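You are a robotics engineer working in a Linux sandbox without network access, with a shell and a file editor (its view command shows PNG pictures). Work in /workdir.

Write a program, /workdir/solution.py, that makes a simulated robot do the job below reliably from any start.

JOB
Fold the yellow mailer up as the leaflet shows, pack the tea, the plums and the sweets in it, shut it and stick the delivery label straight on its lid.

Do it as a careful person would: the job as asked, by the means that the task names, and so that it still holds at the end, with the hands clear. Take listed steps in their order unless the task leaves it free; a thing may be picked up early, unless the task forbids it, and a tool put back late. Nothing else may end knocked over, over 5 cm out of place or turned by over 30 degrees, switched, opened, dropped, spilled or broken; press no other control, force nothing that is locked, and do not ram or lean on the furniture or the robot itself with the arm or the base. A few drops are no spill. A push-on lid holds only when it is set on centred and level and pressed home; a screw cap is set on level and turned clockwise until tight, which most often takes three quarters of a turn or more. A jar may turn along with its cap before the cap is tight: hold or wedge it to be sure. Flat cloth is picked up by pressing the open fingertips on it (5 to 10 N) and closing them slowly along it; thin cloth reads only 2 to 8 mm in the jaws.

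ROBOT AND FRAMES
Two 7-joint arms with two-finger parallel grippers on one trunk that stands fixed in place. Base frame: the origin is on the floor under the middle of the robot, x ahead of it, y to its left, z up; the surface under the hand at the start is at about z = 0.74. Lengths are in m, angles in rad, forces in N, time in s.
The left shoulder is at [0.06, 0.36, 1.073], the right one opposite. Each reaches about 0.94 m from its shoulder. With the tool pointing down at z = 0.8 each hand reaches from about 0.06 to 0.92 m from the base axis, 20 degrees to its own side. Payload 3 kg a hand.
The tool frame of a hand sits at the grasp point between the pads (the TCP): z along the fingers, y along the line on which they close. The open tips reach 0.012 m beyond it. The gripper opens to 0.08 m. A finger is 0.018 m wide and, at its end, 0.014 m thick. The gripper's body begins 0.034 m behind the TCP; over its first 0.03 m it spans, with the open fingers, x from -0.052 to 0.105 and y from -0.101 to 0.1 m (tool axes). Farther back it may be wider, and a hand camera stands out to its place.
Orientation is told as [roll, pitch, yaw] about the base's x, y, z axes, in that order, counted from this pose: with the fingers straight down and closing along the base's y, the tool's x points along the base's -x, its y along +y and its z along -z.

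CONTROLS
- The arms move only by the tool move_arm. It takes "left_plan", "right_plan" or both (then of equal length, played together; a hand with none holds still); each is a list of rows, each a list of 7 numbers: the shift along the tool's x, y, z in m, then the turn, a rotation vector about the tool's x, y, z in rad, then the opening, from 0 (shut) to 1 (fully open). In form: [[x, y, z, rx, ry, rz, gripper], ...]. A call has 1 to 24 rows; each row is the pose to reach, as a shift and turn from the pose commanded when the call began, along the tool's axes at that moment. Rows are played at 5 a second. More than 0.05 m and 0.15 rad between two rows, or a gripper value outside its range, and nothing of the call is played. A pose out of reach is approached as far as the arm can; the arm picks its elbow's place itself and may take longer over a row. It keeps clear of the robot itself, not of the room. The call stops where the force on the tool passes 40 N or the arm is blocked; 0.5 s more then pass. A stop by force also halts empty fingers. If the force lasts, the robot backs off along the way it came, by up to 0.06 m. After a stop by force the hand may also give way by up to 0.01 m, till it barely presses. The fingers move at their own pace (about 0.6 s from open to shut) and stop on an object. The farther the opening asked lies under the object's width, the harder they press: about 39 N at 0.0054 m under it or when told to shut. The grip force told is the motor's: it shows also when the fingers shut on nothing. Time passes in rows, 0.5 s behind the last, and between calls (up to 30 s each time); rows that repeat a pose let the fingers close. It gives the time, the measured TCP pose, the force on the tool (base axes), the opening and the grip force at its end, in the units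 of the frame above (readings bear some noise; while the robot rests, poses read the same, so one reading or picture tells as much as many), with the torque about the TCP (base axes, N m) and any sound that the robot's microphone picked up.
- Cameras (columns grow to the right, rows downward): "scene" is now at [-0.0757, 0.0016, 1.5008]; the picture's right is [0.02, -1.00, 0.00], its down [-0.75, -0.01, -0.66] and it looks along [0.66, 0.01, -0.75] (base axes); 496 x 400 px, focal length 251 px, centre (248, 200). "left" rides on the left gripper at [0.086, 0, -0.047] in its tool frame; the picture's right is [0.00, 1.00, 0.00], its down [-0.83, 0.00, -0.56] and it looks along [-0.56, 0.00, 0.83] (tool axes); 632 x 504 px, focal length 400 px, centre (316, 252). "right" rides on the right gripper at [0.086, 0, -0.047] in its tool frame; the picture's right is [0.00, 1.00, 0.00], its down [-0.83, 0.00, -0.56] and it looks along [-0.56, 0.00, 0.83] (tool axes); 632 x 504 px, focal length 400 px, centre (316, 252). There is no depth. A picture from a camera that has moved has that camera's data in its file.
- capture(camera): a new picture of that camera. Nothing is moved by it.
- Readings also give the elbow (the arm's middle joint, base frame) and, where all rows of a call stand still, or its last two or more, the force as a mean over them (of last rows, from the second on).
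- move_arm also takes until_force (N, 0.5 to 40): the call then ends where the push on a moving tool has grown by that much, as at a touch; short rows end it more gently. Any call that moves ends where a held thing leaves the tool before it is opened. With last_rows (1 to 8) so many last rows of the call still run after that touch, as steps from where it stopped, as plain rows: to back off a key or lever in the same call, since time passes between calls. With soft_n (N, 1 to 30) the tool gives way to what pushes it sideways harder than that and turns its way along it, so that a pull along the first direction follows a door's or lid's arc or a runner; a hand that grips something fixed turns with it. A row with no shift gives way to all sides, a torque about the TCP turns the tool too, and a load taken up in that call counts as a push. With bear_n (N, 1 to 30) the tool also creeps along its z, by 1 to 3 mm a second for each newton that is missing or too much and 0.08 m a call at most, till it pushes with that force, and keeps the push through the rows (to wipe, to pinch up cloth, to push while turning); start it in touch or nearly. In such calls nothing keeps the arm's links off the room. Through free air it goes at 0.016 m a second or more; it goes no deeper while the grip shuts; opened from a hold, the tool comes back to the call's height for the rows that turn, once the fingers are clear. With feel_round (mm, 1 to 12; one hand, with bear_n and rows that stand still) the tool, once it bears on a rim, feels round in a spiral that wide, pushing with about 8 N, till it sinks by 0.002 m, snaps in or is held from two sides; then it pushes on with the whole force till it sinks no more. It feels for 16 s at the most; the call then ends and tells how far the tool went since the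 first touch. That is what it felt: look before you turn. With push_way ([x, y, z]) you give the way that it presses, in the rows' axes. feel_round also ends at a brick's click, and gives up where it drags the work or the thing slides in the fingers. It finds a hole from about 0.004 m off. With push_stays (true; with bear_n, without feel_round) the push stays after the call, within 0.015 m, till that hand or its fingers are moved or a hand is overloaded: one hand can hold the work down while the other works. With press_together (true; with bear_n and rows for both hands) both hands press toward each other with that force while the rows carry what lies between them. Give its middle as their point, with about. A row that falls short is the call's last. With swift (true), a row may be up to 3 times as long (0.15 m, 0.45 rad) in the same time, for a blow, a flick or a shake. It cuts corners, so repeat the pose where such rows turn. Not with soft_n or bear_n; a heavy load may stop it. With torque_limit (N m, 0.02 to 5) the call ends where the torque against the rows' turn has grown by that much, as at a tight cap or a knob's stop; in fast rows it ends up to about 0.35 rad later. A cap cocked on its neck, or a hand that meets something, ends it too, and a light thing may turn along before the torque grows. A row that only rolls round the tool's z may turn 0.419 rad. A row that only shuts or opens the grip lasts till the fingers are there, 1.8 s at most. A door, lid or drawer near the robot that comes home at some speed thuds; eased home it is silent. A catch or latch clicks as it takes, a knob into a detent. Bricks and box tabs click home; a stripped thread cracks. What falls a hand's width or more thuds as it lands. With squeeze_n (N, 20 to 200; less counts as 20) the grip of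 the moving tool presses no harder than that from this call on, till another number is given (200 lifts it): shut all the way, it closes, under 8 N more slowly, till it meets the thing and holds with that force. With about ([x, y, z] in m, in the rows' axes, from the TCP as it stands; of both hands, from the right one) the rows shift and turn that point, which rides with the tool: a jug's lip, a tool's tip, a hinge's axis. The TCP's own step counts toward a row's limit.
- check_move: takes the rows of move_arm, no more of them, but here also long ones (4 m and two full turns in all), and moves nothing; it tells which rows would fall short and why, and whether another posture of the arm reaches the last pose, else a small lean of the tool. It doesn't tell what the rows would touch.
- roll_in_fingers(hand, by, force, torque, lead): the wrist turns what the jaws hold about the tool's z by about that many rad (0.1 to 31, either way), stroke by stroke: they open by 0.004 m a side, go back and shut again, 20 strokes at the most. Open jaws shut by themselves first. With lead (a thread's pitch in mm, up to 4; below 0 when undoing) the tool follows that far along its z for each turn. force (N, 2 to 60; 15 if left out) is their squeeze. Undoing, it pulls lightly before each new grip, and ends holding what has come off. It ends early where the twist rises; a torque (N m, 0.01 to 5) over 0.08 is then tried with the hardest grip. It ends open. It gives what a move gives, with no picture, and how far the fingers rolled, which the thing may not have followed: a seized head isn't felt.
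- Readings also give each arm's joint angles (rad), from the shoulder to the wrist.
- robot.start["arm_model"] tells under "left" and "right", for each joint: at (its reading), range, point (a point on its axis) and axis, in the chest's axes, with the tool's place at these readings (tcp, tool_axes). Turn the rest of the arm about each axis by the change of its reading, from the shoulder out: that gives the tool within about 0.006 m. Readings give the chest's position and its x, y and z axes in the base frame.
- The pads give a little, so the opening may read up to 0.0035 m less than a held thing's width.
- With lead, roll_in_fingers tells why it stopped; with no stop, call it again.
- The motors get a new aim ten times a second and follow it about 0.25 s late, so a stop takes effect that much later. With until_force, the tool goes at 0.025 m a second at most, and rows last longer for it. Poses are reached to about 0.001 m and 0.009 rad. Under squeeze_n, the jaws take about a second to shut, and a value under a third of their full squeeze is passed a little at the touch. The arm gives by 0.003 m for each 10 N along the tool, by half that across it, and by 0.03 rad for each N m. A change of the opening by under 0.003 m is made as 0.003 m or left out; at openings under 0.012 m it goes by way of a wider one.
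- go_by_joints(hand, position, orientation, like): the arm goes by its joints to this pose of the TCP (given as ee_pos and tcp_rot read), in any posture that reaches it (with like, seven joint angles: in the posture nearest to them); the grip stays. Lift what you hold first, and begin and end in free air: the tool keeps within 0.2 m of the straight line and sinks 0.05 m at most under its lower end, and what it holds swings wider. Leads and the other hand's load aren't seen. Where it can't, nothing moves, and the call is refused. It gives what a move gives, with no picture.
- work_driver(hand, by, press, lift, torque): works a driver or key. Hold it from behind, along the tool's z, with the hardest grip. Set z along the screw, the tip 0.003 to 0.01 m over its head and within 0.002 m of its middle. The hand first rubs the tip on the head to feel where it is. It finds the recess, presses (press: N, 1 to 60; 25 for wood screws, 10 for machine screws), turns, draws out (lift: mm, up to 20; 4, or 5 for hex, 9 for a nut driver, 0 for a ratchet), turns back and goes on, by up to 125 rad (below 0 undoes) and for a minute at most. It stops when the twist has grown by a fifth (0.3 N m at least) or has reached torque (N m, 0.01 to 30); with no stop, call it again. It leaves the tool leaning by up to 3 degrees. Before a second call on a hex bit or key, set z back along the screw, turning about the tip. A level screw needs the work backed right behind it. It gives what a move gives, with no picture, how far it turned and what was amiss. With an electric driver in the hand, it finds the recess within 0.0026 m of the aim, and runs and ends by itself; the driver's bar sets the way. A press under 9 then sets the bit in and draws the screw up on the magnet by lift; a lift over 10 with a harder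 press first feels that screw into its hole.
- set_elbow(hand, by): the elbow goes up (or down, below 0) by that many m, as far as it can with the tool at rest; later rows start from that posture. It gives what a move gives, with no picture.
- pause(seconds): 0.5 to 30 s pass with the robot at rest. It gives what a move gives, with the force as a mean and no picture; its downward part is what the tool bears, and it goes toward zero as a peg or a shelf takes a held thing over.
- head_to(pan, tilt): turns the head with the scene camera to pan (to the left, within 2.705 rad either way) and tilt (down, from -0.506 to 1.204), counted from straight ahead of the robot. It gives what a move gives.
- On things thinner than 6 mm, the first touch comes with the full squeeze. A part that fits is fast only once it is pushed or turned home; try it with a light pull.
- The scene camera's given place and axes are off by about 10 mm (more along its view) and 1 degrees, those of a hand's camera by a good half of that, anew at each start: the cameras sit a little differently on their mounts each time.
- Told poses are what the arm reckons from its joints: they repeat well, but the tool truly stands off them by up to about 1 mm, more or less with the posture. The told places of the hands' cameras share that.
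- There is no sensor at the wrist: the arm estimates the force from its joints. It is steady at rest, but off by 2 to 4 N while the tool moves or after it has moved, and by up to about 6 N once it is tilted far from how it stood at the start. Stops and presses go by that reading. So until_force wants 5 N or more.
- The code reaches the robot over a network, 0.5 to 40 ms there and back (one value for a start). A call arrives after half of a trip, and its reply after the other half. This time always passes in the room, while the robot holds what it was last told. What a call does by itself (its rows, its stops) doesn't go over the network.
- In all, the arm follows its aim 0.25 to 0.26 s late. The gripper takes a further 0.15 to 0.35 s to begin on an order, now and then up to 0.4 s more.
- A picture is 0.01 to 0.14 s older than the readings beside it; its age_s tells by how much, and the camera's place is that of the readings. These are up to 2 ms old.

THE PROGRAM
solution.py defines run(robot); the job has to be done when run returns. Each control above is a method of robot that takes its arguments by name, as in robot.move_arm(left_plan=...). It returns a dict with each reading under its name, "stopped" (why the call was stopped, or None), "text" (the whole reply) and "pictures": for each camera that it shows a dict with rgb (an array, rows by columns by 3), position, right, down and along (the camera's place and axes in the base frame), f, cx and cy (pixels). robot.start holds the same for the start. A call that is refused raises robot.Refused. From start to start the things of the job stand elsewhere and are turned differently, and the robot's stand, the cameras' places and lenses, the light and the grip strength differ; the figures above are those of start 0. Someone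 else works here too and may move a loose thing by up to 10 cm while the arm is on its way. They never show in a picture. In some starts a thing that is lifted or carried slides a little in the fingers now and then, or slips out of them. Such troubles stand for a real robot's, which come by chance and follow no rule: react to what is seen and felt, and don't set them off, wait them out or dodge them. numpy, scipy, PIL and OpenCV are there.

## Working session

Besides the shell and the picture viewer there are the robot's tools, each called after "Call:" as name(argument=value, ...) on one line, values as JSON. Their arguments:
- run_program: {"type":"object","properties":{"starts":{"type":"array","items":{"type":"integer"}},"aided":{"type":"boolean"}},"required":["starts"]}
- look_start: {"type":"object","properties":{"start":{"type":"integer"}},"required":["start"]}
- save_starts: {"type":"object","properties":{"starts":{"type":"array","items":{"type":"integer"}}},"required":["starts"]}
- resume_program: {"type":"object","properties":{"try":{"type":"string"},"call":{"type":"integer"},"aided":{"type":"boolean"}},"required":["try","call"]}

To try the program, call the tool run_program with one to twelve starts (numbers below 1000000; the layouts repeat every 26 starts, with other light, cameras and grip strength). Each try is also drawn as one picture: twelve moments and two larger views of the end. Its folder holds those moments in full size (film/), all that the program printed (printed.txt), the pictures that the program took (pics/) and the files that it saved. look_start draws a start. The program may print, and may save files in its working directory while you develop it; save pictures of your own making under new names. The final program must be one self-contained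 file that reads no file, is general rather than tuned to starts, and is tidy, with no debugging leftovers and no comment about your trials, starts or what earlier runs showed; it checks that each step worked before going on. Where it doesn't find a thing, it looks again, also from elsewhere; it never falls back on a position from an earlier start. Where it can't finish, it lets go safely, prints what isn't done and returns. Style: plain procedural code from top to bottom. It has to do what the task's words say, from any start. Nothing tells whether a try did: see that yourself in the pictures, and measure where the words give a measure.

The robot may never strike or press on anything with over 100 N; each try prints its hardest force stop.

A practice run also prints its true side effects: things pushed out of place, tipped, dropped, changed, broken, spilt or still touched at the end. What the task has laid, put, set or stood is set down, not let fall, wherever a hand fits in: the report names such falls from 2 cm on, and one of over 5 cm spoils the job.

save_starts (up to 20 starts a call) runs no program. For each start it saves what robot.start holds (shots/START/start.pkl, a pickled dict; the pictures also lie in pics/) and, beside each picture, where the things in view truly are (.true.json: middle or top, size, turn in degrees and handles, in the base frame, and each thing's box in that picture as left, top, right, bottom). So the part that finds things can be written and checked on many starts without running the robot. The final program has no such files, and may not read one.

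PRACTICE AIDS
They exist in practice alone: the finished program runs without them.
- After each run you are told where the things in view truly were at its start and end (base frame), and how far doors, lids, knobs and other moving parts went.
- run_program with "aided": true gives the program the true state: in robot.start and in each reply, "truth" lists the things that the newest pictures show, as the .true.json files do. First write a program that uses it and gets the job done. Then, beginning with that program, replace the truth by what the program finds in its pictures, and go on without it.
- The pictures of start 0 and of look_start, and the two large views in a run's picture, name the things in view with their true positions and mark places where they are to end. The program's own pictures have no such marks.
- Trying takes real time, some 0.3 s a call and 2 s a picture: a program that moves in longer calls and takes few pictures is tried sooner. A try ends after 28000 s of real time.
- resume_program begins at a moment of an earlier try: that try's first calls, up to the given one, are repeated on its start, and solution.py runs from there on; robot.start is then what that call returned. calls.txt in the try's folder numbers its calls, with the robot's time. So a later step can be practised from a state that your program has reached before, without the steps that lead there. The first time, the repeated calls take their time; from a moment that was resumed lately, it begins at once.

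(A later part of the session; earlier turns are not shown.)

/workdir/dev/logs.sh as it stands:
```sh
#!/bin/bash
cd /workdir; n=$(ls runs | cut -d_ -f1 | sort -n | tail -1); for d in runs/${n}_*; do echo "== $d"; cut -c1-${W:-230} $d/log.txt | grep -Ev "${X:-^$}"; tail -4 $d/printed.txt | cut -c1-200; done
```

Call:
run_program(starts=[7,33,59,85,111,137], aided=true)

```text
start 7: the program ran to its end; ended at 37 s after 35 calls; force stops 0; side effects: order box is still touched; order box back is still touched; picture: runs/040_start7/film.png
truly, at the start (base frame, m): yellow mailer middle [0.483, -0.07, 0.741], turned -92.0 degrees; tea middle [0.6, 0.191, 0.752], turned 150.0 degrees; yellow mailer inside top [0.487, -0.07, 0.743], turned -92.0 degrees; plums middle [0.604, 0.305, 0.751], turned 93.0 degrees; sweets middle [0.434, 0.243, 0.749], turned 127.0 degrees; delivery label middle [0.54, -0.504, 0.815], turned -68.0 degrees; yellow mailer right lid wing middle [0.654, -0.186, 0.741], turned to 0.0 degrees (shut 90.0, open 0.0); yellow mailer right back ear middle [0.565, -0.193, 0.741], turned to 0.0 degrees (shut 90.0, open 0.0); yellow mailer lid middle [0.657, -0.076, 0.741], turned to -0.0 degrees (shut 90.0, open 0.0); yellow mailer back wall middle [0.571, -0.073, 0.741], turned to -0.0 degrees (shut 90.0, open 0.0); yellow mailer right outer wall middle [0.478, -0.199, 0.741], turned to -0.0 degrees (shut 90.0, open 0.0); yellow mailer tuck flap middle [0.74, -0.08, 0.741], turned to -0.0 degrees (shut 90.0, open 0.0); yellow mailer right inner wall middle [0.475, -0.266, 0.741], turned to 0.0 degrees (shut 90.0, open 0.0); yellow mailer left inner wall middle [0.491, 0.126, 0.741], turned to 0.0 degrees (shut 90.0, open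 0.0); yellow mailer left lid wing middle [0.662, 0.033, 0.741], turned to 0.0 degrees (shut 90.0, open 0.0); yellow mailer left wall top middle [0.489, 0.093, 0.741], turned to 0.0 degrees (shut 90.0, open 0.0)
truly, at the end (base frame, m): yellow mailer middle [0.489, -0.07, 0.741], turned -91.0 degrees; tea middle [0.6, 0.191, 0.752], turned 150.0 degrees; yellow mailer inside top [0.493, -0.07, 0.743], turned -91.0 degrees; plums middle [0.604, 0.305, 0.751], turned 93.0 degrees; sweets middle [0.434, 0.243, 0.749], turned 127.0 degrees; delivery label middle [0.54, -0.504, 0.815], turned -68.0 degrees; yellow mailer back wall middle [0.578, -0.071, 0.741], turned to -0.0 degrees (shut 90.0, open 0.0); yellow mailer front wall middle [0.402, -0.069, 0.742], turned to 0.5 degrees (shut 90.0, open 0.0); yellow mailer right front ear middle [0.401, -0.189, 0.742], turned to 0.0 degrees (shut 90.0, open 0.0); yellow mailer left outer wall middle [0.491, 0.059, 0.742], turned to 0.0 degrees (shut 90.0, open 0.0); yellow mailer left back ear middle [0.578, 0.049, 0.742], turned to 0.0 degrees (shut 90.0, open 0.0); yellow mailer right outer wall middle [0.487, -0.199, 0.742], turned to 0.0 degrees (shut 90.0, open 0.0); yellow mailer left wall top middle [0.492, 0.093, 0.742], turned to -0.0 degrees (shut 90.0, open 0.0); yellow mailer left front ear middle [0.405, 0.052, 0.742], turned to 0.0 degrees (shut 90.0, open 0.0); yellow mailer lid middle [0.664, -0.073, 0.741], turned to 0.0 degrees (shut 90.0, open 0.0); yellow mailer left lid wing middle [0.666, 0.037, 0.742], turned to 0.0 degrees (shut 90.0, open 0.0)
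truly, parts that move: yellow mailer right lid wing turns from 90 (shut) to 0 (open) degrees: 0 at the start, 0 to 0 on the way, 0 at the end; yellow mailer right back ear turns from 90 (shut) to 0 (open) degrees: 0 at the start, 0 to 0 on the way, 0 at the end; yellow mailer lid turns from 90 (shut) to 0 (open) degrees: -0 at the start, -0 to -0 on the way, 0 at the end; yellow mailer back wall turns from 90 (shut) to 0 (open) degrees: -0 at the start, -0 to -0 on the way, -0 at the end; yellow mailer right outer wall turns from 90 (shut) to 0 (open) degrees: -0 at the start, -0 to -0 on the way, 0 at the end; yellow mailer tuck flap turns from 90 (shut) to 0 (open) degrees: -0 at the start, -0 to -0 on the way, -0 at the end; yellow mailer right inner wall turns from 90 (shut) to 0 (open) degrees: 0 at the start, 0 to 0 on the way, -0 at the end; yellow mailer left inner wall turns from 90 (shut) to 0 (open) degrees: 0 at the start, 0 to 0 on the way, 0 at the end

start 33: the program ran to its end; ended at 15 s after 9 calls; force stops 0; side effects: order box is still touched; order box back is still touched; picture: runs/040_start33/film.png
truly, at the start (base frame, m): yellow mailer middle [0.483, -0.07, 0.741], turned -92.0 degrees; tea middle [0.6, 0.191, 0.752], turned 150.0 degrees; yellow mailer inside top [0.487, -0.07, 0.743], turned -92.0 degrees; plums middle [0.604, 0.305, 0.751], turned 93.0 degrees; sweets middle [0.434, 0.243, 0.749], turned 127.0 degrees; delivery label middle [0.54, -0.504, 0.815], turned -68.0 degrees; yellow mailer right back ear middle [0.565, -0.193, 0.741], turned to 0.0 degrees (shut 90.0, open 0.0); yellow mailer right lid wing middle [0.654, -0.186, 0.741], turned to 0.0 degrees (shut 90.0, open 0.0); yellow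 mailer left inner wall middle [0.491, 0.126, 0.741], turned to 0.0 degrees (shut 90.0, open 0.0); yellow mailer right inner wall middle [0.475, -0.266, 0.741], turned to 0.0 degrees (shut 90.0, open 0.0); yellow mailer left back ear middle [0.574, 0.047, 0.741], turned to 0.0 degrees (shut 90.0, open 0.0); label feeder middle [0.58, -0.488, 0.777], turned -68.0 degrees; yellow mailer left lid wing middle [0.662, 0.033, 0.741], turned to 0.0 degrees (shut 90.0, open 0.0); yellow mailer right outer wall middle [0.478, -0.199, 0.741], turned to -0.0 degrees (shut 90.0, open 0.0); yellow mailer left outer wall middle [0.488, 0.059, 0.741], turned to -0.0 degrees (shut 90.0, open 0.0); yellow mailer lid middle [0.657, -0.076, 0.741], turned to -0.0 degrees (shut 90.0, open 0.0)
truly, at the end (base frame, m): yellow mailer middle [0.484, -0.069, 0.741], turned -92.0 degrees; tea middle [0.6, 0.191, 0.752], turned 150.0 degrees; yellow mailer inside top [0.488, -0.07, 0.743], turned -92.0 degrees; plums middle [0.604, 0.305, 0.751], turned 93.0 degrees; sweets middle [0.434, 0.243, 0.749], turned 127.0 degrees; delivery label middle [0.54, -0.504, 0.815], turned -68.0 degrees; yellow mailer front wall middle [0.396, -0.066, 0.742], turned to 0.0 degrees (shut 90.0, open 0.0); yellow mailer back wall middle [0.572, -0.073, 0.741], turned to -0.0 degrees (shut 90.0, open 0.0); yellow mailer right front ear middle [0.392, -0.187, 0.742], turned to 0.0 degrees (shut 90.0, open 0.0); yellow mailer left back ear middle [0.575, 0.048, 0.742], turned to 0.0 degrees (shut 90.0, open 0.0); yellow mailer left outer wall middle [0.488, 0.059, 0.742], turned to 0.0 degrees (shut 90.0, open 0.0); yellow mailer right outer wall middle [0.479, -0.198, 0.742], turned to 0.0 degrees (shut 90.0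, open 0.0); yellow mailer left wall top middle [0.49, 0.093, 0.742], turned to -0.0 degrees (shut 90.0, open 0.0); yellow mailer lid middle [0.658, -0.076, 0.741], turned to 0.0 degrees (shut 90.0, open 0.0); yellow mailer left front ear middle [0.402, 0.054, 0.742], turned to 0.0 degrees (shut 90.0, open 0.0); yellow mailer left lid wing middle [0.663, 0.033, 0.742], turned to 0.0 degrees (shut 90.0, open 0.0)
truly, parts that move: yellow mailer right back ear turns from 90 (shut) to 0 (open) degrees: 0 at the start, 0 to 0 on the way, 0 at the end; yellow mailer right lid wing turns from 90 (shut) to 0 (open) degrees: 0 at the start, 0 to 0 on the way, 0 at the end; yellow mailer left inner wall turns from 90 (shut) to 0 (open) degrees: 0 at the start, 0 to 0 on the way, -0 at the end; yellow mailer right inner wall turns from 90 (shut) to 0 (open) degrees: 0 at the start, 0 to 0 on the way, -0 at the end; yellow mailer left back ear turns from 90 (shut) to 0 (open) degrees: 0 at the start, 0 to 0 on the way, 0 at the end; yellow mailer left lid wing turns from 90 (shut) to 0 (open) degrees: 0 at the start, 0 to 0 on the way, 0 at the end; yellow mailer right outer wall turns from 90 (shut) to 0 (open) degrees: -0 at the start, -0 to -0 on the way, 0 at the end; yellow mailer left outer wall turns from 90 (shut) to 0 (open) degrees: -0 at the start, -0 to -0 on the way, 0 at the end

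start 59: the program ran to its end; ended at 15 s after 9 calls; force stops 0; side effects: order box is still touched; order box back is still touched; picture: runs/040_start59/film.png
truly, at the start (base frame, m): yellow mailer middle [0.483, -0.07, 0.741], turned -92.0 degrees; tea middle [0.6, 0.191, 0.752], turned 150.0 degrees; yellow mailer inside top [0.487, -0.07, 0.743], turned -92.0 degrees; plums middle [0.604, 0.305, 0.751], turned 93.0 degrees; sweets middle [0.434, 0.243, 0.749], turned 127.0 degrees; delivery label middle [0.54, -0.504, 0.815], turned -68.0 degrees; yellow mailer right back ear middle [0.565, -0.193, 0.741], turned to 0.0 degrees (shut 90.0, open 0.0); yellow mailer right inner wall middle [0.475, -0.266, 0.741], turned to 0.0 degrees (shut 90.0, open 0.0); yellow mailer right wall top middle [0.477, -0.232, 0.741], turned to 0.0 degrees (shut 90.0, open 0.0); yellow mailer right lid wing middle [0.654, -0.186, 0.741], turned to 0.0 degrees (shut 90.0, open 0.0); yellow mailer right outer wall middle [0.478, -0.199, 0.741], turned to -0.0 degrees (shut 90.0, open 0.0); yellow mailer left inner wall middle [0.491, 0.126, 0.741], turned to 0.0 degrees (shut 90.0, open 0.0); label feeder middle [0.58, -0.488, 0.777], turned -68.0 degrees; yellow mailer left wall top middle [0.489, 0.093, 0.741], turned to 0.0 degrees (shut 90.0, open 0.0); yellow mailer left back ear middle [0.574, 0.047, 0.741], turned to 0.0 degrees (shut 90.0, open 0.0); yellow mailer left outer wall middle [0.488, 0.059, 0.741], turned to -0.0 degrees (shut 90.0, open 0.0)
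truly, at the end (base frame, m): yellow mailer middle [0.484, -0.07, 0.741], turned -92.0 degrees; tea middle [0.6, 0.191, 0.752], turned 150.0 degrees; yellow mailer inside top [0.488, -0.07, 0.743], turned -92.0 degrees; plums middle [0.604, 0.305, 0.751], turned 93.0 degrees; sweets middle [0.434, 0.243, 0.749], turned 127.0 degrees; delivery label middle [0.54, -0.504, 0.815], turned -68.0 degrees; yellow mailer back wall middle [0.572, -0.073, 0.741], turned to -0.0 degrees (shut 90.0, open 0.0); yellow mailer front wall middle [0.396, -0.066, 0.742], turned to 0.0 degrees (shut 90.0, open 0.0); yellow mailer right front ear middle [0.392, -0.187, 0.742], turned to 0.0 degrees (shut 90.0, open 0.0); yellow mailer left back ear middle [0.575, 0.047, 0.742], turned to 0.0 degrees (shut 90.0, open 0.0); yellow mailer left outer wall middle [0.489, 0.059, 0.742], turned to 0.0 degrees (shut 90.0, open 0.0); yellow mailer right outer wall middle [0.478, -0.199, 0.742], turned to 0.0 degrees (shut 90.0, open 0.0); yellow mailer left wall top middle [0.49, 0.093, 0.742], turned to -0.0 degrees (shut 90.0, open 0.0); yellow mailer lid middle [0.658, -0.077, 0.741], turned to 0.0 degrees (shut 90.0, open 0.0); yellow mailer left front ear middle [0.402, 0.054, 0.742], turned to 0.0 degrees (shut 90.0, open 0.0); yellow mailer left lid wing middle [0.663, 0.033, 0.742], turned to 0.0 degrees (shut 90.0, open 0.0)
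truly, parts that move: yellow mailer right back ear turns from 90 (shut) to 0 (open) degrees: 0 at the start, 0 to 0 on the way, 0 at the end; yellow mailer right inner wall turns from 90 (shut) to 0 (open) degrees: 0 at the start, 0 to 0 on the way, -0 at the end; yellow mailer right wall top turns from 90 (shut) to 0 (open) degrees: 0 at the start, 0 to 0 on the way, -0 at the end; yellow mailer right lid wing turns from 90 (shut) to 0 (open) degrees: 0 at the start, 0 to 0 on the way, 0 at the end; yellow mailer right outer wall turns from 90 (shut) to 0 (open) degrees: -0 at the start, -0 to -0 on the way, 0 at the end; yellow mailer left inner wall turns from 90 (shut) to 0 (open) degrees: 0 at the start, 0 to 0 on the way, 0 at the end; yellow mailer left wall top turns from 90 (shut) to 0 (open) degrees: 0 at the start, 0 to 0 on the way, -0 at the end; yellow mailer left back ear turns from 90 (shut) to 0 (open) degrees: 0 at the start, 0 to 0 on the way, 0 at the end

start 85: the program ran to its end; ended at 15 s after 9 calls; force stops 0; side effects: order box is still touched; order box back is still touched; picture: runs/040_start85/film.png
truly, at the start (base frame, m): yellow mailer middle [0.483, -0.07, 0.741], turned -92.0 degrees; tea middle [0.6, 0.191, 0.752], turned 150.0 degrees; yellow mailer inside top [0.487, -0.07, 0.743], turned -92.0 degrees; plums middle [0.604, 0.305, 0.751], turned 93.0 degrees; sweets middle [0.434, 0.243, 0.749], turned 127.0 degrees; delivery label middle [0.54, -0.504, 0.815], turned -68.0 degrees; yellow mailer right wall top middle [0.477, -0.233, 0.741], turned to 0.0 degrees (shut 90.0, open 0.0); yellow mailer right inner wall middle [0.475, -0.266, 0.741], turned to 0.0 degrees (shut 90.0, open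 0.0); yellow mailer right outer wall middle [0.478, -0.199, 0.741], turned to -0.0 degrees (shut 90.0, open 0.0); yellow mailer right back ear middle [0.565, -0.194, 0.741], turned to 0.0 degrees (shut 90.0, open 0.0); yellow mailer right front ear middle [0.392, -0.187, 0.741], turned to -0.0 degrees (shut 90.0, open 0.0); yellow mailer right lid wing middle [0.654, -0.186, 0.741], turned to 0.0 degrees (shut 90.0, open 0.0); yellow mailer back wall middle [0.571, -0.073, 0.741], turned to -0.0 degrees (shut 90.0, open 0.0); yellow mailer left inner wall middle [0.491, 0.126, 0.741], turned to 0.0 degrees (shut 90.0, open 0.0); label feeder middle [0.58, -0.488, 0.777], turned -68.0 degrees; yellow mailer left back ear middle [0.574, 0.047, 0.741], turned to 0.0 degrees (shut 90.0, open 0.0)
truly, at the end (base frame, m): yellow mailer middle [0.483, -0.07, 0.741], turned -92.0 degrees; tea middle [0.6, 0.191, 0.752], turned 150.0 degrees; plums middle [0.604, 0.305, 0.751], turned 93.0 degrees; sweets middle [0.434, 0.243, 0.749], turned 127.0 degrees; delivery label middle [0.54, -0.504, 0.815], turned -68.0 degrees; yellow mailer right front ear middle [0.392, -0.187, 0.742], turned to 0.0 degrees (shut 90.0, open 0.0); yellow mailer back wall middle [0.571, -0.073, 0.741], turned to -0.0 degrees (shut 90.0, open 0.0); yellow mailer front wall middle [0.395, -0.067, 0.742], turned to 0.0 degrees (shut 90.0, open 0.0); yellow mailer left back ear middle [0.574, 0.047, 0.742], turned to 0.0 degrees (shut 90.0, open 0.0); yellow mailer left outer wall middle [0.488, 0.059, 0.742], turned to 0.0 degrees (shut 90.0, open 0.0); yellow mailer right outer wall middle [0.478, -0.199, 0.742], turned to 0.0 degrees (shut 90.0, open 0.0); yellow mailer left wall top middle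 [0.49, 0.093, 0.742], turned to -0.0 degrees (shut 90.0, open 0.0); yellow mailer lid middle [0.657, -0.077, 0.741], turned to 0.0 degrees (shut 90.0, open 0.0); yellow mailer left front ear middle [0.401, 0.054, 0.742], turned to 0.0 degrees (shut 90.0, open 0.0); yellow mailer left lid wing middle [0.663, 0.033, 0.741], turned to 0.0 degrees (shut 90.0, open 0.0); yellow mailer left inner wall middle [0.491, 0.126, 0.742], turned to -0.0 degrees (shut 90.0, open 0.0)
truly, parts that move: yellow mailer right wall top turns from 90 (shut) to 0 (open) degrees: 0 at the start, 0 to 0 on the way, -0 at the end; yellow mailer right inner wall turns from 90 (shut) to 0 (open) degrees: 0 at the start, 0 to 0 on the way, -0 at the end; yellow mailer right outer wall turns from 90 (shut) to 0 (open) degrees: -0 at the start, -0 to -0 on the way, 0 at the end; yellow mailer right back ear turns from 90 (shut) to 0 (open) degrees: 0 at the start, 0 to 0 on the way, 0 at the end; yellow mailer right front ear turns from 90 (shut) to 0 (open) degrees: -0 at the start, -0 to -0 on the way, 0 at the end; yellow mailer right lid wing turns from 90 (shut) to 0 (open) degrees: 0 at the start, 0 to 0 on the way, 0 at the end; yellow mailer back wall turns from 90 (shut) to 0 (open) degrees: -0 at the start, -0 to -0 on the way, -0 at the end; yellow mailer left inner wall turns from 90 (shut) to 0 (open) degrees: 0 at the start, 0 to 0 on the way, -0 at the end

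start 111: the program ran to its end; ended at 16 s after 10 calls; force stops 0; side effects: order box is still touched; order box back is still touched; picture: runs/040_start111/film.png
truly, at the start (base frame, m): yellow mailer middle [0.483, -0.07, 0.741], turned -92.0 degrees; tea middle [0.6, 0.191, 0.752], turned 150.0 degrees; yellow mailer inside top [0.487, -0.07, 0.743], turned -92.0 degrees; plums middle [0.604, 0.305, 0.751], turned 93.0 degrees; sweets middle [0.434, 0.243, 0.749], turned 127.0 degrees; delivery label middle [0.54, -0.504, 0.815], turned -68.0 degrees; yellow mailer left inner wall middle [0.491, 0.126, 0.741], turned to 0.0 degrees (shut 90.0, open 0.0); yellow mailer right back ear middle [0.565, -0.194, 0.741], turned to 0.0 degrees (shut 90.0, open 0.0); yellow mailer right outer wall middle [0.478, -0.199, 0.741], turned to -0.0 degrees (shut 90.0, open 0.0); yellow mailer right wall top middle [0.477, -0.233, 0.741], turned to 0.0 degrees (shut 90.0, open 0.0); yellow mailer left wall top middle [0.489, 0.093, 0.741], turned to 0.0 degrees (shut 90.0, open 0.0); yellow mailer left back ear middle [0.574, 0.047, 0.741], turned to 0.0 degrees (shut 90.0, open 0.0); yellow mailer right inner wall middle [0.475, -0.266, 0.741], turned to 0.0 degrees (shut 90.0, open 0.0); yellow mailer back wall middle [0.571, -0.073, 0.741], turned to -0.0 degrees (shut 90.0, open 0.0); yellow mailer left lid wing middle [0.662, 0.033, 0.741], turned to 0.0 degrees (shut 90.0, open 0.0); yellow mailer right lid wing middle [0.654, -0.186, 0.741], turned to 0.0 degrees (shut 90.0, open 0.0)
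truly, at the end (base frame, m): yellow mailer middle [0.484, -0.069, 0.742], turned -92.0 degrees; tea middle [0.6, 0.191, 0.752], turned 150.0 degrees; yellow mailer inside top [0.488, -0.069, 0.743], turned -92.0 degrees; plums middle [0.604, 0.305, 0.751], turned 93.0 degrees; sweets middle [0.434, 0.243, 0.749], turned 127.0 degrees; delivery label middle [0.54, -0.504, 0.815], turned -68.0 degrees; yellow mailer front wall middle [0.397, -0.065, 0.742], turned to 0.0 degrees (shut 90.0, open 0.0); yellow mailer back wall middle [0.572, -0.072, 0.742], turned to -0.0 degrees (shut 90.0, open 0.0); yellow mailer right front ear middle [0.393, -0.186, 0.742], turned to 0.0 degrees (shut 90.0, open 0.0); yellow mailer left back ear middle [0.576, 0.048, 0.742], turned to 0.0 degrees (shut 90.0, open 0.0); yellow mailer left outer wall middle [0.489, 0.06, 0.742], turned to 0.0 degrees (shut 90.0, open 0.0); yellow mailer right outer wall middle [0.479, -0.198, 0.742], turned to 0.0 degrees (shut 90.0, open 0.0); yellow mailer left wall top middle [0.491, 0.094, 0.742], turned to -0.0 degrees (shut 90.0, open 0.0); yellow mailer lid middle [0.659, -0.075, 0.742], turned to 0.0 degrees (shut 90.0, open 0.0); yellow mailer left front ear middle [0.402, 0.055, 0.742], turned to 0.0 degrees (shut 90.0, open 0.0); yellow mailer left lid wing middle [0.664, 0.034, 0.742], turned to 0.0 degrees (shut 90.0, open 0.0)
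truly, parts that move: yellow mailer left inner wall turns from 90 (shut) to 0 (open) degrees: 0 at the start, 0 to 0 on the way, 0 at the end; yellow mailer right back ear turns from 90 (shut) to 0 (open) degrees: 0 at the start, 0 to 0 on the way, 0 at the end; yellow mailer right outer wall turns from 90 (shut) to 0 (open) degrees: -0 at the start, -0 to -0 on the way, 0 at the end; yellow mailer right wall top turns from 90 (shut) to 0 (open) degrees: 0 at the start, 0 to 0 on the way, -0 at the end; yellow mailer left wall top turns from 90 (shut) to 0 (open) degrees: 0 at the start, 0 to 0 on the way, -0 at the end; yellow mailer left back ear turns from 90 (shut) to 0 (open) degrees: 0 at the start, 0 to 0 on the way, 0 at the end; yellow mailer right inner wall turns from 90 (shut) to 0 (open) degrees: 0 at the start, 0 to 0 on the way, -0 at the end; yellow mailer back wall turns from 90 (shut) to 0 (open) degrees: -0 at the start, -0 to -0 on the way, -0 at the end

start 137: the program ran to its end; ended at 16 s after 9 calls; force stops 0; side effects: order box is still touched; order box back is still touched; picture: runs/040_start137/film.png
truly, at the start (base frame, m): yellow mailer middle [0.483, -0.07, 0.741], turned -92.0 degrees; tea middle [0.6, 0.191, 0.752], turned 150.0 degrees; yellow mailer inside top [0.487, -0.07, 0.743], turned -92.0 degrees; plums middle [0.604, 0.305, 0.751], turned 93.0 degrees; sweets middle [0.434, 0.243, 0.749], turned 127.0 degrees; delivery label middle [0.54, -0.504, 0.815], turned -68.0 degrees; yellow mailer right outer wall middle [0.478, -0.199, 0.741], turned to -0.0 degrees (shut 90.0, open 0.0); yellow mailer right back ear middle [0.565, -0.194, 0.741], turned to 0.0 degrees (shut 90.0, open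 0.0); yellow mailer right wall top middle [0.477, -0.233, 0.741], turned to 0.0 degrees (shut 90.0, open 0.0); yellow mailer back wall middle [0.571, -0.073, 0.741], turned to -0.0 degrees (shut 90.0, open 0.0); yellow mailer left inner wall middle [0.491, 0.126, 0.741], turned to 0.0 degrees (shut 90.0, open 0.0); yellow mailer right inner wall middle [0.475, -0.266, 0.741], turned to 0.0 degrees (shut 90.0, open 0.0); yellow mailer right front ear middle [0.392, -0.187, 0.741], turned to -0.0 degrees (shut 90.0, open 0.0); yellow mailer front wall middle [0.395, -0.066, 0.741], turned to 0.0 degrees (shut 90.0, open 0.0); yellow mailer left wall top middle [0.489, 0.093, 0.741], turned to 0.0 degrees (shut 90.0, open 0.0); yellow mailer right lid wing middle [0.654, -0.186, 0.741], turned to 0.0 degrees (shut 90.0, open 0.0)
truly, at the end (base frame, m): yellow mailer middle [0.483, -0.07, 0.741], turned -92.0 degrees; tea middle [0.6, 0.191, 0.752], turned 150.0 degrees; plums middle [0.604, 0.305, 0.751], turned 93.0 degrees; sweets middle [0.434, 0.243, 0.749], turned 127.0 degrees; delivery label middle [0.54, -0.504, 0.815], turned -68.0 degrees; yellow mailer back wall middle [0.571, -0.074, 0.741], turned to -0.0 degrees (shut 90.0, open 0.0); yellow mailer right front ear middle [0.392, -0.187, 0.742], turned to 0.0 degrees (shut 90.0, open 0.0); yellow mailer front wall middle [0.396, -0.067, 0.742], turned to 0.0 degrees (shut 90.0, open 0.0); yellow mailer left back ear middle [0.575, 0.047, 0.742], turned to 0.0 degrees (shut 90.0, open 0.0); yellow mailer left outer wall middle [0.488, 0.059, 0.742], turned to 0.0 degrees (shut 90.0, open 0.0); yellow mailer right outer wall middle [0.478, -0.199, 0.742], turned to 0.0 degrees (shut 90.0, open 0.0);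 yellow mailer left wall top middle [0.49, 0.093, 0.742], turned to -0.0 degrees (shut 90.0, open 0.0); yellow mailer lid middle [0.658, -0.077, 0.741], turned to 0.0 degrees (shut 90.0, open 0.0); yellow mailer left front ear middle [0.401, 0.054, 0.742], turned to 0.0 degrees (shut 90.0, open 0.0); yellow mailer left lid wing middle [0.663, 0.032, 0.742], turned to 0.0 degrees (shut 90.0, open 0.0); yellow mailer left inner wall middle [0.491, 0.126, 0.742], turned to -0.0 degrees (shut 90.0, open 0.0)
truly, parts that move: yellow mailer right outer wall turns from 90 (shut) to 0 (open) degrees: -0 at the start, -0 to -0 on the way, 0 at the end; yellow mailer right back ear turns from 90 (shut) to 0 (open) degrees: 0 at the start, 0 to 0 on the way, 0 at the end; yellow mailer right wall top turns from 90 (shut) to 0 (open) degrees: 0 at the start, 0 to 0 on the way, -0 at the end; yellow mailer back wall turns from 90 (shut) to 0 (open) degrees: -0 at the start, -0 to -0 on the way, -0 at the end; yellow mailer left inner wall turns from 90 (shut) to 0 (open) degrees: 0 at the start, 0 to 0 on the way, -0 at the end; yellow mailer right inner wall turns from 90 (shut) to 0 (open) degrees: 0 at the start, 0 to 0 on the way, -0 at the end; yellow mailer right front ear turns from 90 (shut) to 0 (open) degrees: -0 at the start, -0 to -0 on the way, 0 at the end; yellow mailer front wall turns from 90 (shut) to 0 (open) degrees: 0 at the start, 0 to 0 on the way, 0 at the end
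```

```bash
cd /workdir && dev/logs.sh
```

```text
== runs/040_start111
variant fb 10 18 0.03 0.04 16
   STOP 9 stopped in row 2 (right hand): the arm was blocked; the commanded pose is now the measured one
FAILED stopped in row 2 (right hand): the arm was blocked; the commanded pose is now the measured one
t16 c10 end: M[0.484, -0.069, 0.742]y-92t0 | lF[0, 2, 0]w70 rF[0, 4, 0]w80 
== runs/040_start137
variant ff 10 22 0.03 0.04 16
   STOP 8 stopped in row 5 (left hand): the arm was blocked (hand on something outside); the commanded pose is now the measured one
FAILED stopped in row 5 (left hand): the arm was blocked (hand on something outside); the commanded pose is now the measured one
t16 c9 end: M[0.483, -0.07, 0.741]y-92t0 | lF[-7, -6, 22]w70 rF[0, -1, -1]w80 
== runs/040_start33
variant fb 11 22 0.03 0.04 16
   STOP 8 stopped in row 5 (left hand): the arm was blocked (hand on something outside); the commanded pose is now the measured one
FAILED stopped in row 5 (left hand): the arm was blocked (hand on something outside); the commanded pose is now the measured one
t15 c9 end: M[0.484, -0.069, 0.741]y-92t0 | lF[-6, -4, 20]w70 rF[-1, -1, 0]w80 
== runs/040_start59
variant bear 12 22 0.03 0.04 16
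   STOP 8 stopped in row 5 (left hand): the arm was blocked (hand on something outside); the commanded pose is now the measured one
FAILED stopped in row 5 (left hand): the arm was blocked (hand on something outside); the commanded pose is now the measured one
t15 c9 end: M[0.484, -0.07, 0.741]y-92t0 | lF[-4, -6, 21]w70 rF[-1, -2, -2]w80 
== runs/040_start7
variant fb 11 25 0.04 0.06 8
touch 0.0012
   0 r0.0546 th -0.0 y -0.1152 z 0.0012 [ 1.2 -7.   1.5] [ 3. -4. 24.]
   0 r0.0530 th -0.0 y -0.1138 z 0.0013 [ 0.5 -5.7  0.4] [ 2. -3. 26.]
   4 r0.0510 th 2.3 y -0.1131 z 0.0036 [ 3.4 -7.6 -1.7] [ 2. -2. 24.]
   8 r0.0496 th 5.0 y -0.1112 z 0.0063 [ 1.8 -8.9 -2.3] [ 2. -0. 24.]
   11 r0.0486 th 0.5 y -0.1059 z 0.0101 [ 0.8  0.7 -1.2] [ 2. -0. 24.]
   14 r0.0466 th 0.5 y -0.1035 z 0.0124 [1.1 0.6 0.2] [ 2. -0. 24.]
   18 r0.0446 th 0.5 y -0.1007 z 0.0149 [-0.5  1.9 -2. ] [ 2. -0. 24.]
   25 r0.0426 th 0.5 y -0.0971 z 0.0191 [-0.5 -0.2 -0.5] [ 2. -0. 24.]
   35 r0.0406 th 0.5 y -0.0913 z 0.0242 [ 1.9  1.  -0.8] [ 2. -0. 24.]
   45 r0.0386 th 0.5 y -0.0851 z 0.0286 [-0.5  0.1  0.2] [ 2. -0. 24.]
   58 r0.0366 th 0.5 y -0.0777 z 0.0327 [-0.6  0.7 -2.8] [ 2. -0. 24.]
t37 c24 end: M[0.489, -0.07, 0.741]y-91t0 | lF[-2, 0, 24]w70 rF[-1, 0, -3]w80 
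== runs/040_start85
variant bear 10 20 0.03 0.04 16
   STOP 8 stopped in row 4 (left hand): the arm was blocked (hand on something outside); the commanded pose is now the measured one
FAILED stopped in row 4 (left hand): the arm was blocked (hand on something outside); the commanded pose is now the measured one
t15 c9 end: M[0.483, -0.07, 0.741]y-92t0 | lF[-8, -4, 22]w70 rF[-1, 1, 2]w80 
```

```bash
cd /workdir && ls runs/011_*/ && cat runs/011_*/log.txt 2>/dev/null | cut -c1-200 | head -40; cat runs/011_*/printed.txt | cut -c1-220 | head -40; cat dev/clear.py; cat dev/arm.py
```

```text
calls.txt
film
film.png
log.txt
pics
printed.txt
solution.py
t8.8  l cmd [ 0.523  -0.0715  0.749 ] meas [ 0.5231 -0.0722  0.7577] F [-6.7, 2.8, 21.8] op 0.08  []
t14.7  r cmd [ 0.3619 -0.0954  0.7526] meas [ 0.358  -0.0957  0.7527] F [-9.4, -0.3, 0.7] op 0.0  []
t14.7  l cmd [ 0.523  -0.0715  0.749 ] meas [ 0.5252 -0.0727  0.7578] F [-2.3, 1.1, 19.5] op 0.08  []
  snap right  M[0.486, -0.071, 0.741] y-92.0 t0
t15.4  r cmd [ 0.362  -0.0954  0.7546] meas [ 0.3581 -0.0958  0.7537] F [-9.4, -0.1, -1.5] op 0.0  []
  snap right 0.002 M[0.486, -0.071, 0.741] y-92.0 t0; front wall=0.9
t16.1  r cmd [ 0.3623 -0.0954  0.7566] meas [ 0.3582 -0.096   0.7556] F [-8.4, -0.8, -2.3] op 0.0  []
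  snap right 0.004 M[0.486, -0.071, 0.741] y-92.0 t0; front wall=2.8
t16.8  r cmd [ 0.3626 -0.0954  0.7586] meas [ 0.3624 -0.0955  0.7589] F [-0.1, 0.3, -2.7] op 0.0  []
  snap right 0.006 M[0.487, -0.071, 0.741] y-92.0 t0; front wall=1.2
t17.5  r cmd [ 0.3631 -0.0954  0.7606] meas [ 0.363  -0.0952  0.7608] F [0.5, -1.0, -2.5] op 0.0  []
  snap right 0.008 M[0.487, -0.071, 0.741] y-92.0 t0; front wall=1.2
t27.1  r cmd [ 0.4142 -0.0974  0.7555] meas [ 0.4092 -0.0975  0.7543] F [-11.3, -2.3, 1.3] op 0.08  []
t27.1  l cmd [ 0.523  -0.0715  0.749 ] meas [ 0.527  -0.0721  0.7577] F [1.4, 0.2, 18.0] op 0.08  []
  snap right  M[0.489, -0.071, 0.741] y-92.0 t0; front wall=0.8
t27.8  r cmd [ 0.4142 -0.0974  0.7575] meas [ 0.4095 -0.0975  0.7565] F [-10.9, -0.8, -1.0] op 0.08  []
  snap right 0.002 M[0.489, -0.071, 0.741] y-92.0 t0; front wall=2.6
t28.5  r cmd [ 0.4145 -0.0974  0.7595] meas [ 0.4101 -0.0972  0.7582] F [-9.4, -0.3, -2.8] op 0.08  []
  snap right 0.004 M[0.489, -0.07, 0.741] y-92.0 t0; front wall=4.3
t29.3  r cmd [ 0.4149 -0.0974  0.7615] meas [ 0.4109 -0.0975  0.7602] F [-9.7, 0.4, -4.4] op 0.08  []
  snap right 0.006 M[0.49, -0.071, 0.742] y-91.0 t0; front wall=5.9
t30.0  r cmd [ 0.4154 -0.0974  0.7635] meas [ 0.4109 -0.0975  0.7618] F [-9.5, -2.7, -4.2] op 0.08  []
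  snap right 0.008 M[0.49, -0.071, 0.742] y-91.0 t0; front wall=7.3
t30.9  r cmd [ 0.416  -0.0974  0.7665] meas [ 0.4112 -0.0976  0.7645] F [-11.2, -2.4, -3.8] op 0.08  []
  snap right 0.011 M[0.49, -0.071, 0.742] y-91.0 t0; front wall=10.0
t31.8  r cmd [ 0.4171 -0.0975  0.7705] meas [ 0.4122 -0.0977  0.7688] F [-11.5, 0.8, -3.8] op 0.08  []
  snap right 0.015 M[0.49, -0.071, 0.742] y-91.0 t1; front wall=12.1; back wall=0.7
t32.8  r cmd [ 0.4188 -0.0976  0.7755] meas [ 0.4129 -0.0976  0.7725] F [-12.3, -2.2, -7.6] op 0.08  []
  snap right 0.02 M[0.491, -0.07, 0.743] y-91.0 t2; front wall=12.0; back wall=2.0
t33.7  r cmd [ 0.4211 -0.0976  0.7805] meas [ 0.414  -0.0976  0.7765] F [-14.6, -1.4, -8.4] op 0.08  []
  snap right 0.025 M[0.492, -0.07, 0.745] y-91.0 t4; front wall=10.6; back wall=3.8; right outer wall=0.6; left outer wall=0.6
t34.6  r cmd [ 0.4238 -0.0977  0.7855] meas [ 0.4195 -0.0979  0.7845] F [-8.3, -1.8, -2.5] op 0.08  []
  snap right 0.03 M[0.492, -0.07, 0.742] y-91.0 t1; front wall=27.5; back wall=0.7; right outer wall=0.8; left outer wall=0.8
t36.1  r cmd [ 0.4313 -0.098   0.7955] meas [ 0.4273 -0.0983  0.7949] F [-8.9, 0.2, -1.1] op 0.08  []
  snap right 0.04 M[0.492, -0.07, 0.741] y-91.0 t0; front wall=42.0; right outer wall=0.8; left outer wall=0.8
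  snap right rel M[0.491, -0.07, 0.741] y-91.0 t0; front wall=16.0; right outer wall=0.7; left outer wall=0.7
t49.0  r cmd [ 0.4022 -0.0985  0.7874] meas [ 0.3999 -0.0981  0.7914] F [-8.7, -2.5, 11.9] op 0.0  []
  snap right 60 M[0.492, -0.07, 0.741] y-91.0 t0; front wall=66.6
  snap right rel60 M[0.492, -0.07, 0.741] y-91.0 t0; front wall=32.5
t55.2  r cmd [ 0.422  -0.0988  0.7935] meas [ 0.4211 -0.0995  0.7935] F [-4.3, 0.0, -1.5] op 0.0  []
# offline clearance: exec the sources, sample hand + card surfaces
import numpy as np
from scipy.spatial import cKDTree
import cv2
G={}
for f in ['a_core','b_model','c_fold','z_dev']: exec(open(f'/workdir/dev/src/{f}.py').read(),G)
globals().update({k:v for k,v in G.items() if not k.startswith('__')})
world.update(mailer=vec(0,0,0),table=0.0)
def boxpts(x,y,z,d=0.004):
    ax=[np.linspace(a,b,max(2,int(abs(b-a)/d)+2)) for a,b in (x,y,z)]
    g=np.stack(np.meshgrid(*ax,indexing='ij'),-1); m=np.zeros(g.shape[:3],bool); m[[0,-1]]=m[:,[0,-1]]=m[:,:,[0,-1]]=True
    return g[m]
def cyl(r,z0,z1,d=0.005):
    a=np.arange(0,2*np.pi,d/r); return np.array([(r*np.cos(t),r*np.sin(t),z) for t in a for z in np.arange(z0,z1,d)])
body=boxpts((-0.03,0.03),(-0.102,0.102),(-0.11,-0.034)); body[:,0]*=np.interp(body[:,2],[-0.075,-0.034],[1,0.75])
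cube=boxpts((-0.014,0.014),(-0.014,0.014),(-0.014,0.014))@turned([0,-34*DEG,0]).T+[0.091,0,-0.054]
stalk=np.array([vec(0.085,0,-0.066)+t*vec(-0.058,0,-0.028) for t in np.linspace(0,1,15)])
FIX={'body':body,'block':boxpts((-0.052,-0.03),(-0.018,0.018),(-0.081,-0.045)),'cam':np.vstack([cube,stalk]),'wrist':cyl(0.047,-0.26,-0.11)}
def hand_pts(pose):
    p,R,w=pose; parts=dict(FIX)
    f=boxpts((-0.009,0.009),(0,0.014),(-0.034,0.012),0.003); f[:,1]+=np.interp(f[:,2],[-0.03,-0.006],[0.012,0])+w/2
    parts['f+']=f; parts['f-']=f*[1,-1,1]
    return {k:v@R.T+p for k,v in parts.items()}
_flat={}
for n,(par,c,o,poly) in PANELS.items():
    P=np.array(poly); lo,hi=P.min(0),P.max(0)
    g=np.stack(np.meshgrid(np.arange(lo[0],hi[0],0.003),np.arange(lo[1],hi[1],0.003)),-1).reshape(-1,2)
    g=[q for q in g if cv2.pointPolygonTest((P*1000).astype(np.float32),tuple(map(float,q*1000)),False)>=0]
    e=[a+(b-a)*t for a,b in zip(P,np.roll(P,-1,0)) for t in np.linspace(0,1,int(np.linalg.norm(b-a)/0.002)+2)]
    q=np.array(g+e); _flat[n]=np.c_[q,np.full(len(q),0.0015)]
def card_pts(A): return {n:_flat[n]@R.T+t for n,(R,t) in panel_places(A).items()}
def report(pose,A,other=None,lim=0.010,skip=()):
    H=hand_pts(pose); C=card_pts(A); out=[]
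    if other is not None: C.update({'O'+k:v for k,v in hand_pts(other).items()})
    T={n:cKDTree(v) for n,v in C.items()}
    for k,v in H.items():
        if v[:,2].min()<lim and k[0]!='f': out.append(f'{k}/table {v[:,2].min()*1000:.0f}')
        for n,t in T.items():
            d=t.query(v,distance_upper_bound=lim+0.002)[0].min()-0.0015
            if d<lim and (k[0],n) not in skip: out.append(f'{k}/{nm(n)} {d*1000:.0f}')
    return '; '.join(out)
import pickle,numpy as np
from scipy.spatial.transform import Rotation as Rot
AM=pickle.load(open('/workdir/shots/7/start.pkl','rb'))['arm_model']
def fk(h,q):
    m=AM[h]; R=np.eye(3); t=np.zeros(3); P=[];A=[]
    for i in range(7):
        p=R@np.array(m['point'][i])+t; a=R@np.array(m['axis'][i]); a/=np.linalg.norm(a); P.append(p); A.append(a)
        T=Rot.from_rotvec(a*(q[i]-m['at'][i])).as_matrix(); R=T@R; t=T@(t-p)+p
    o=np.array([0,0,1.073])
    return np.array(P)+o,np.array(A),R@np.array(m['tcp'])+t+o,R
```

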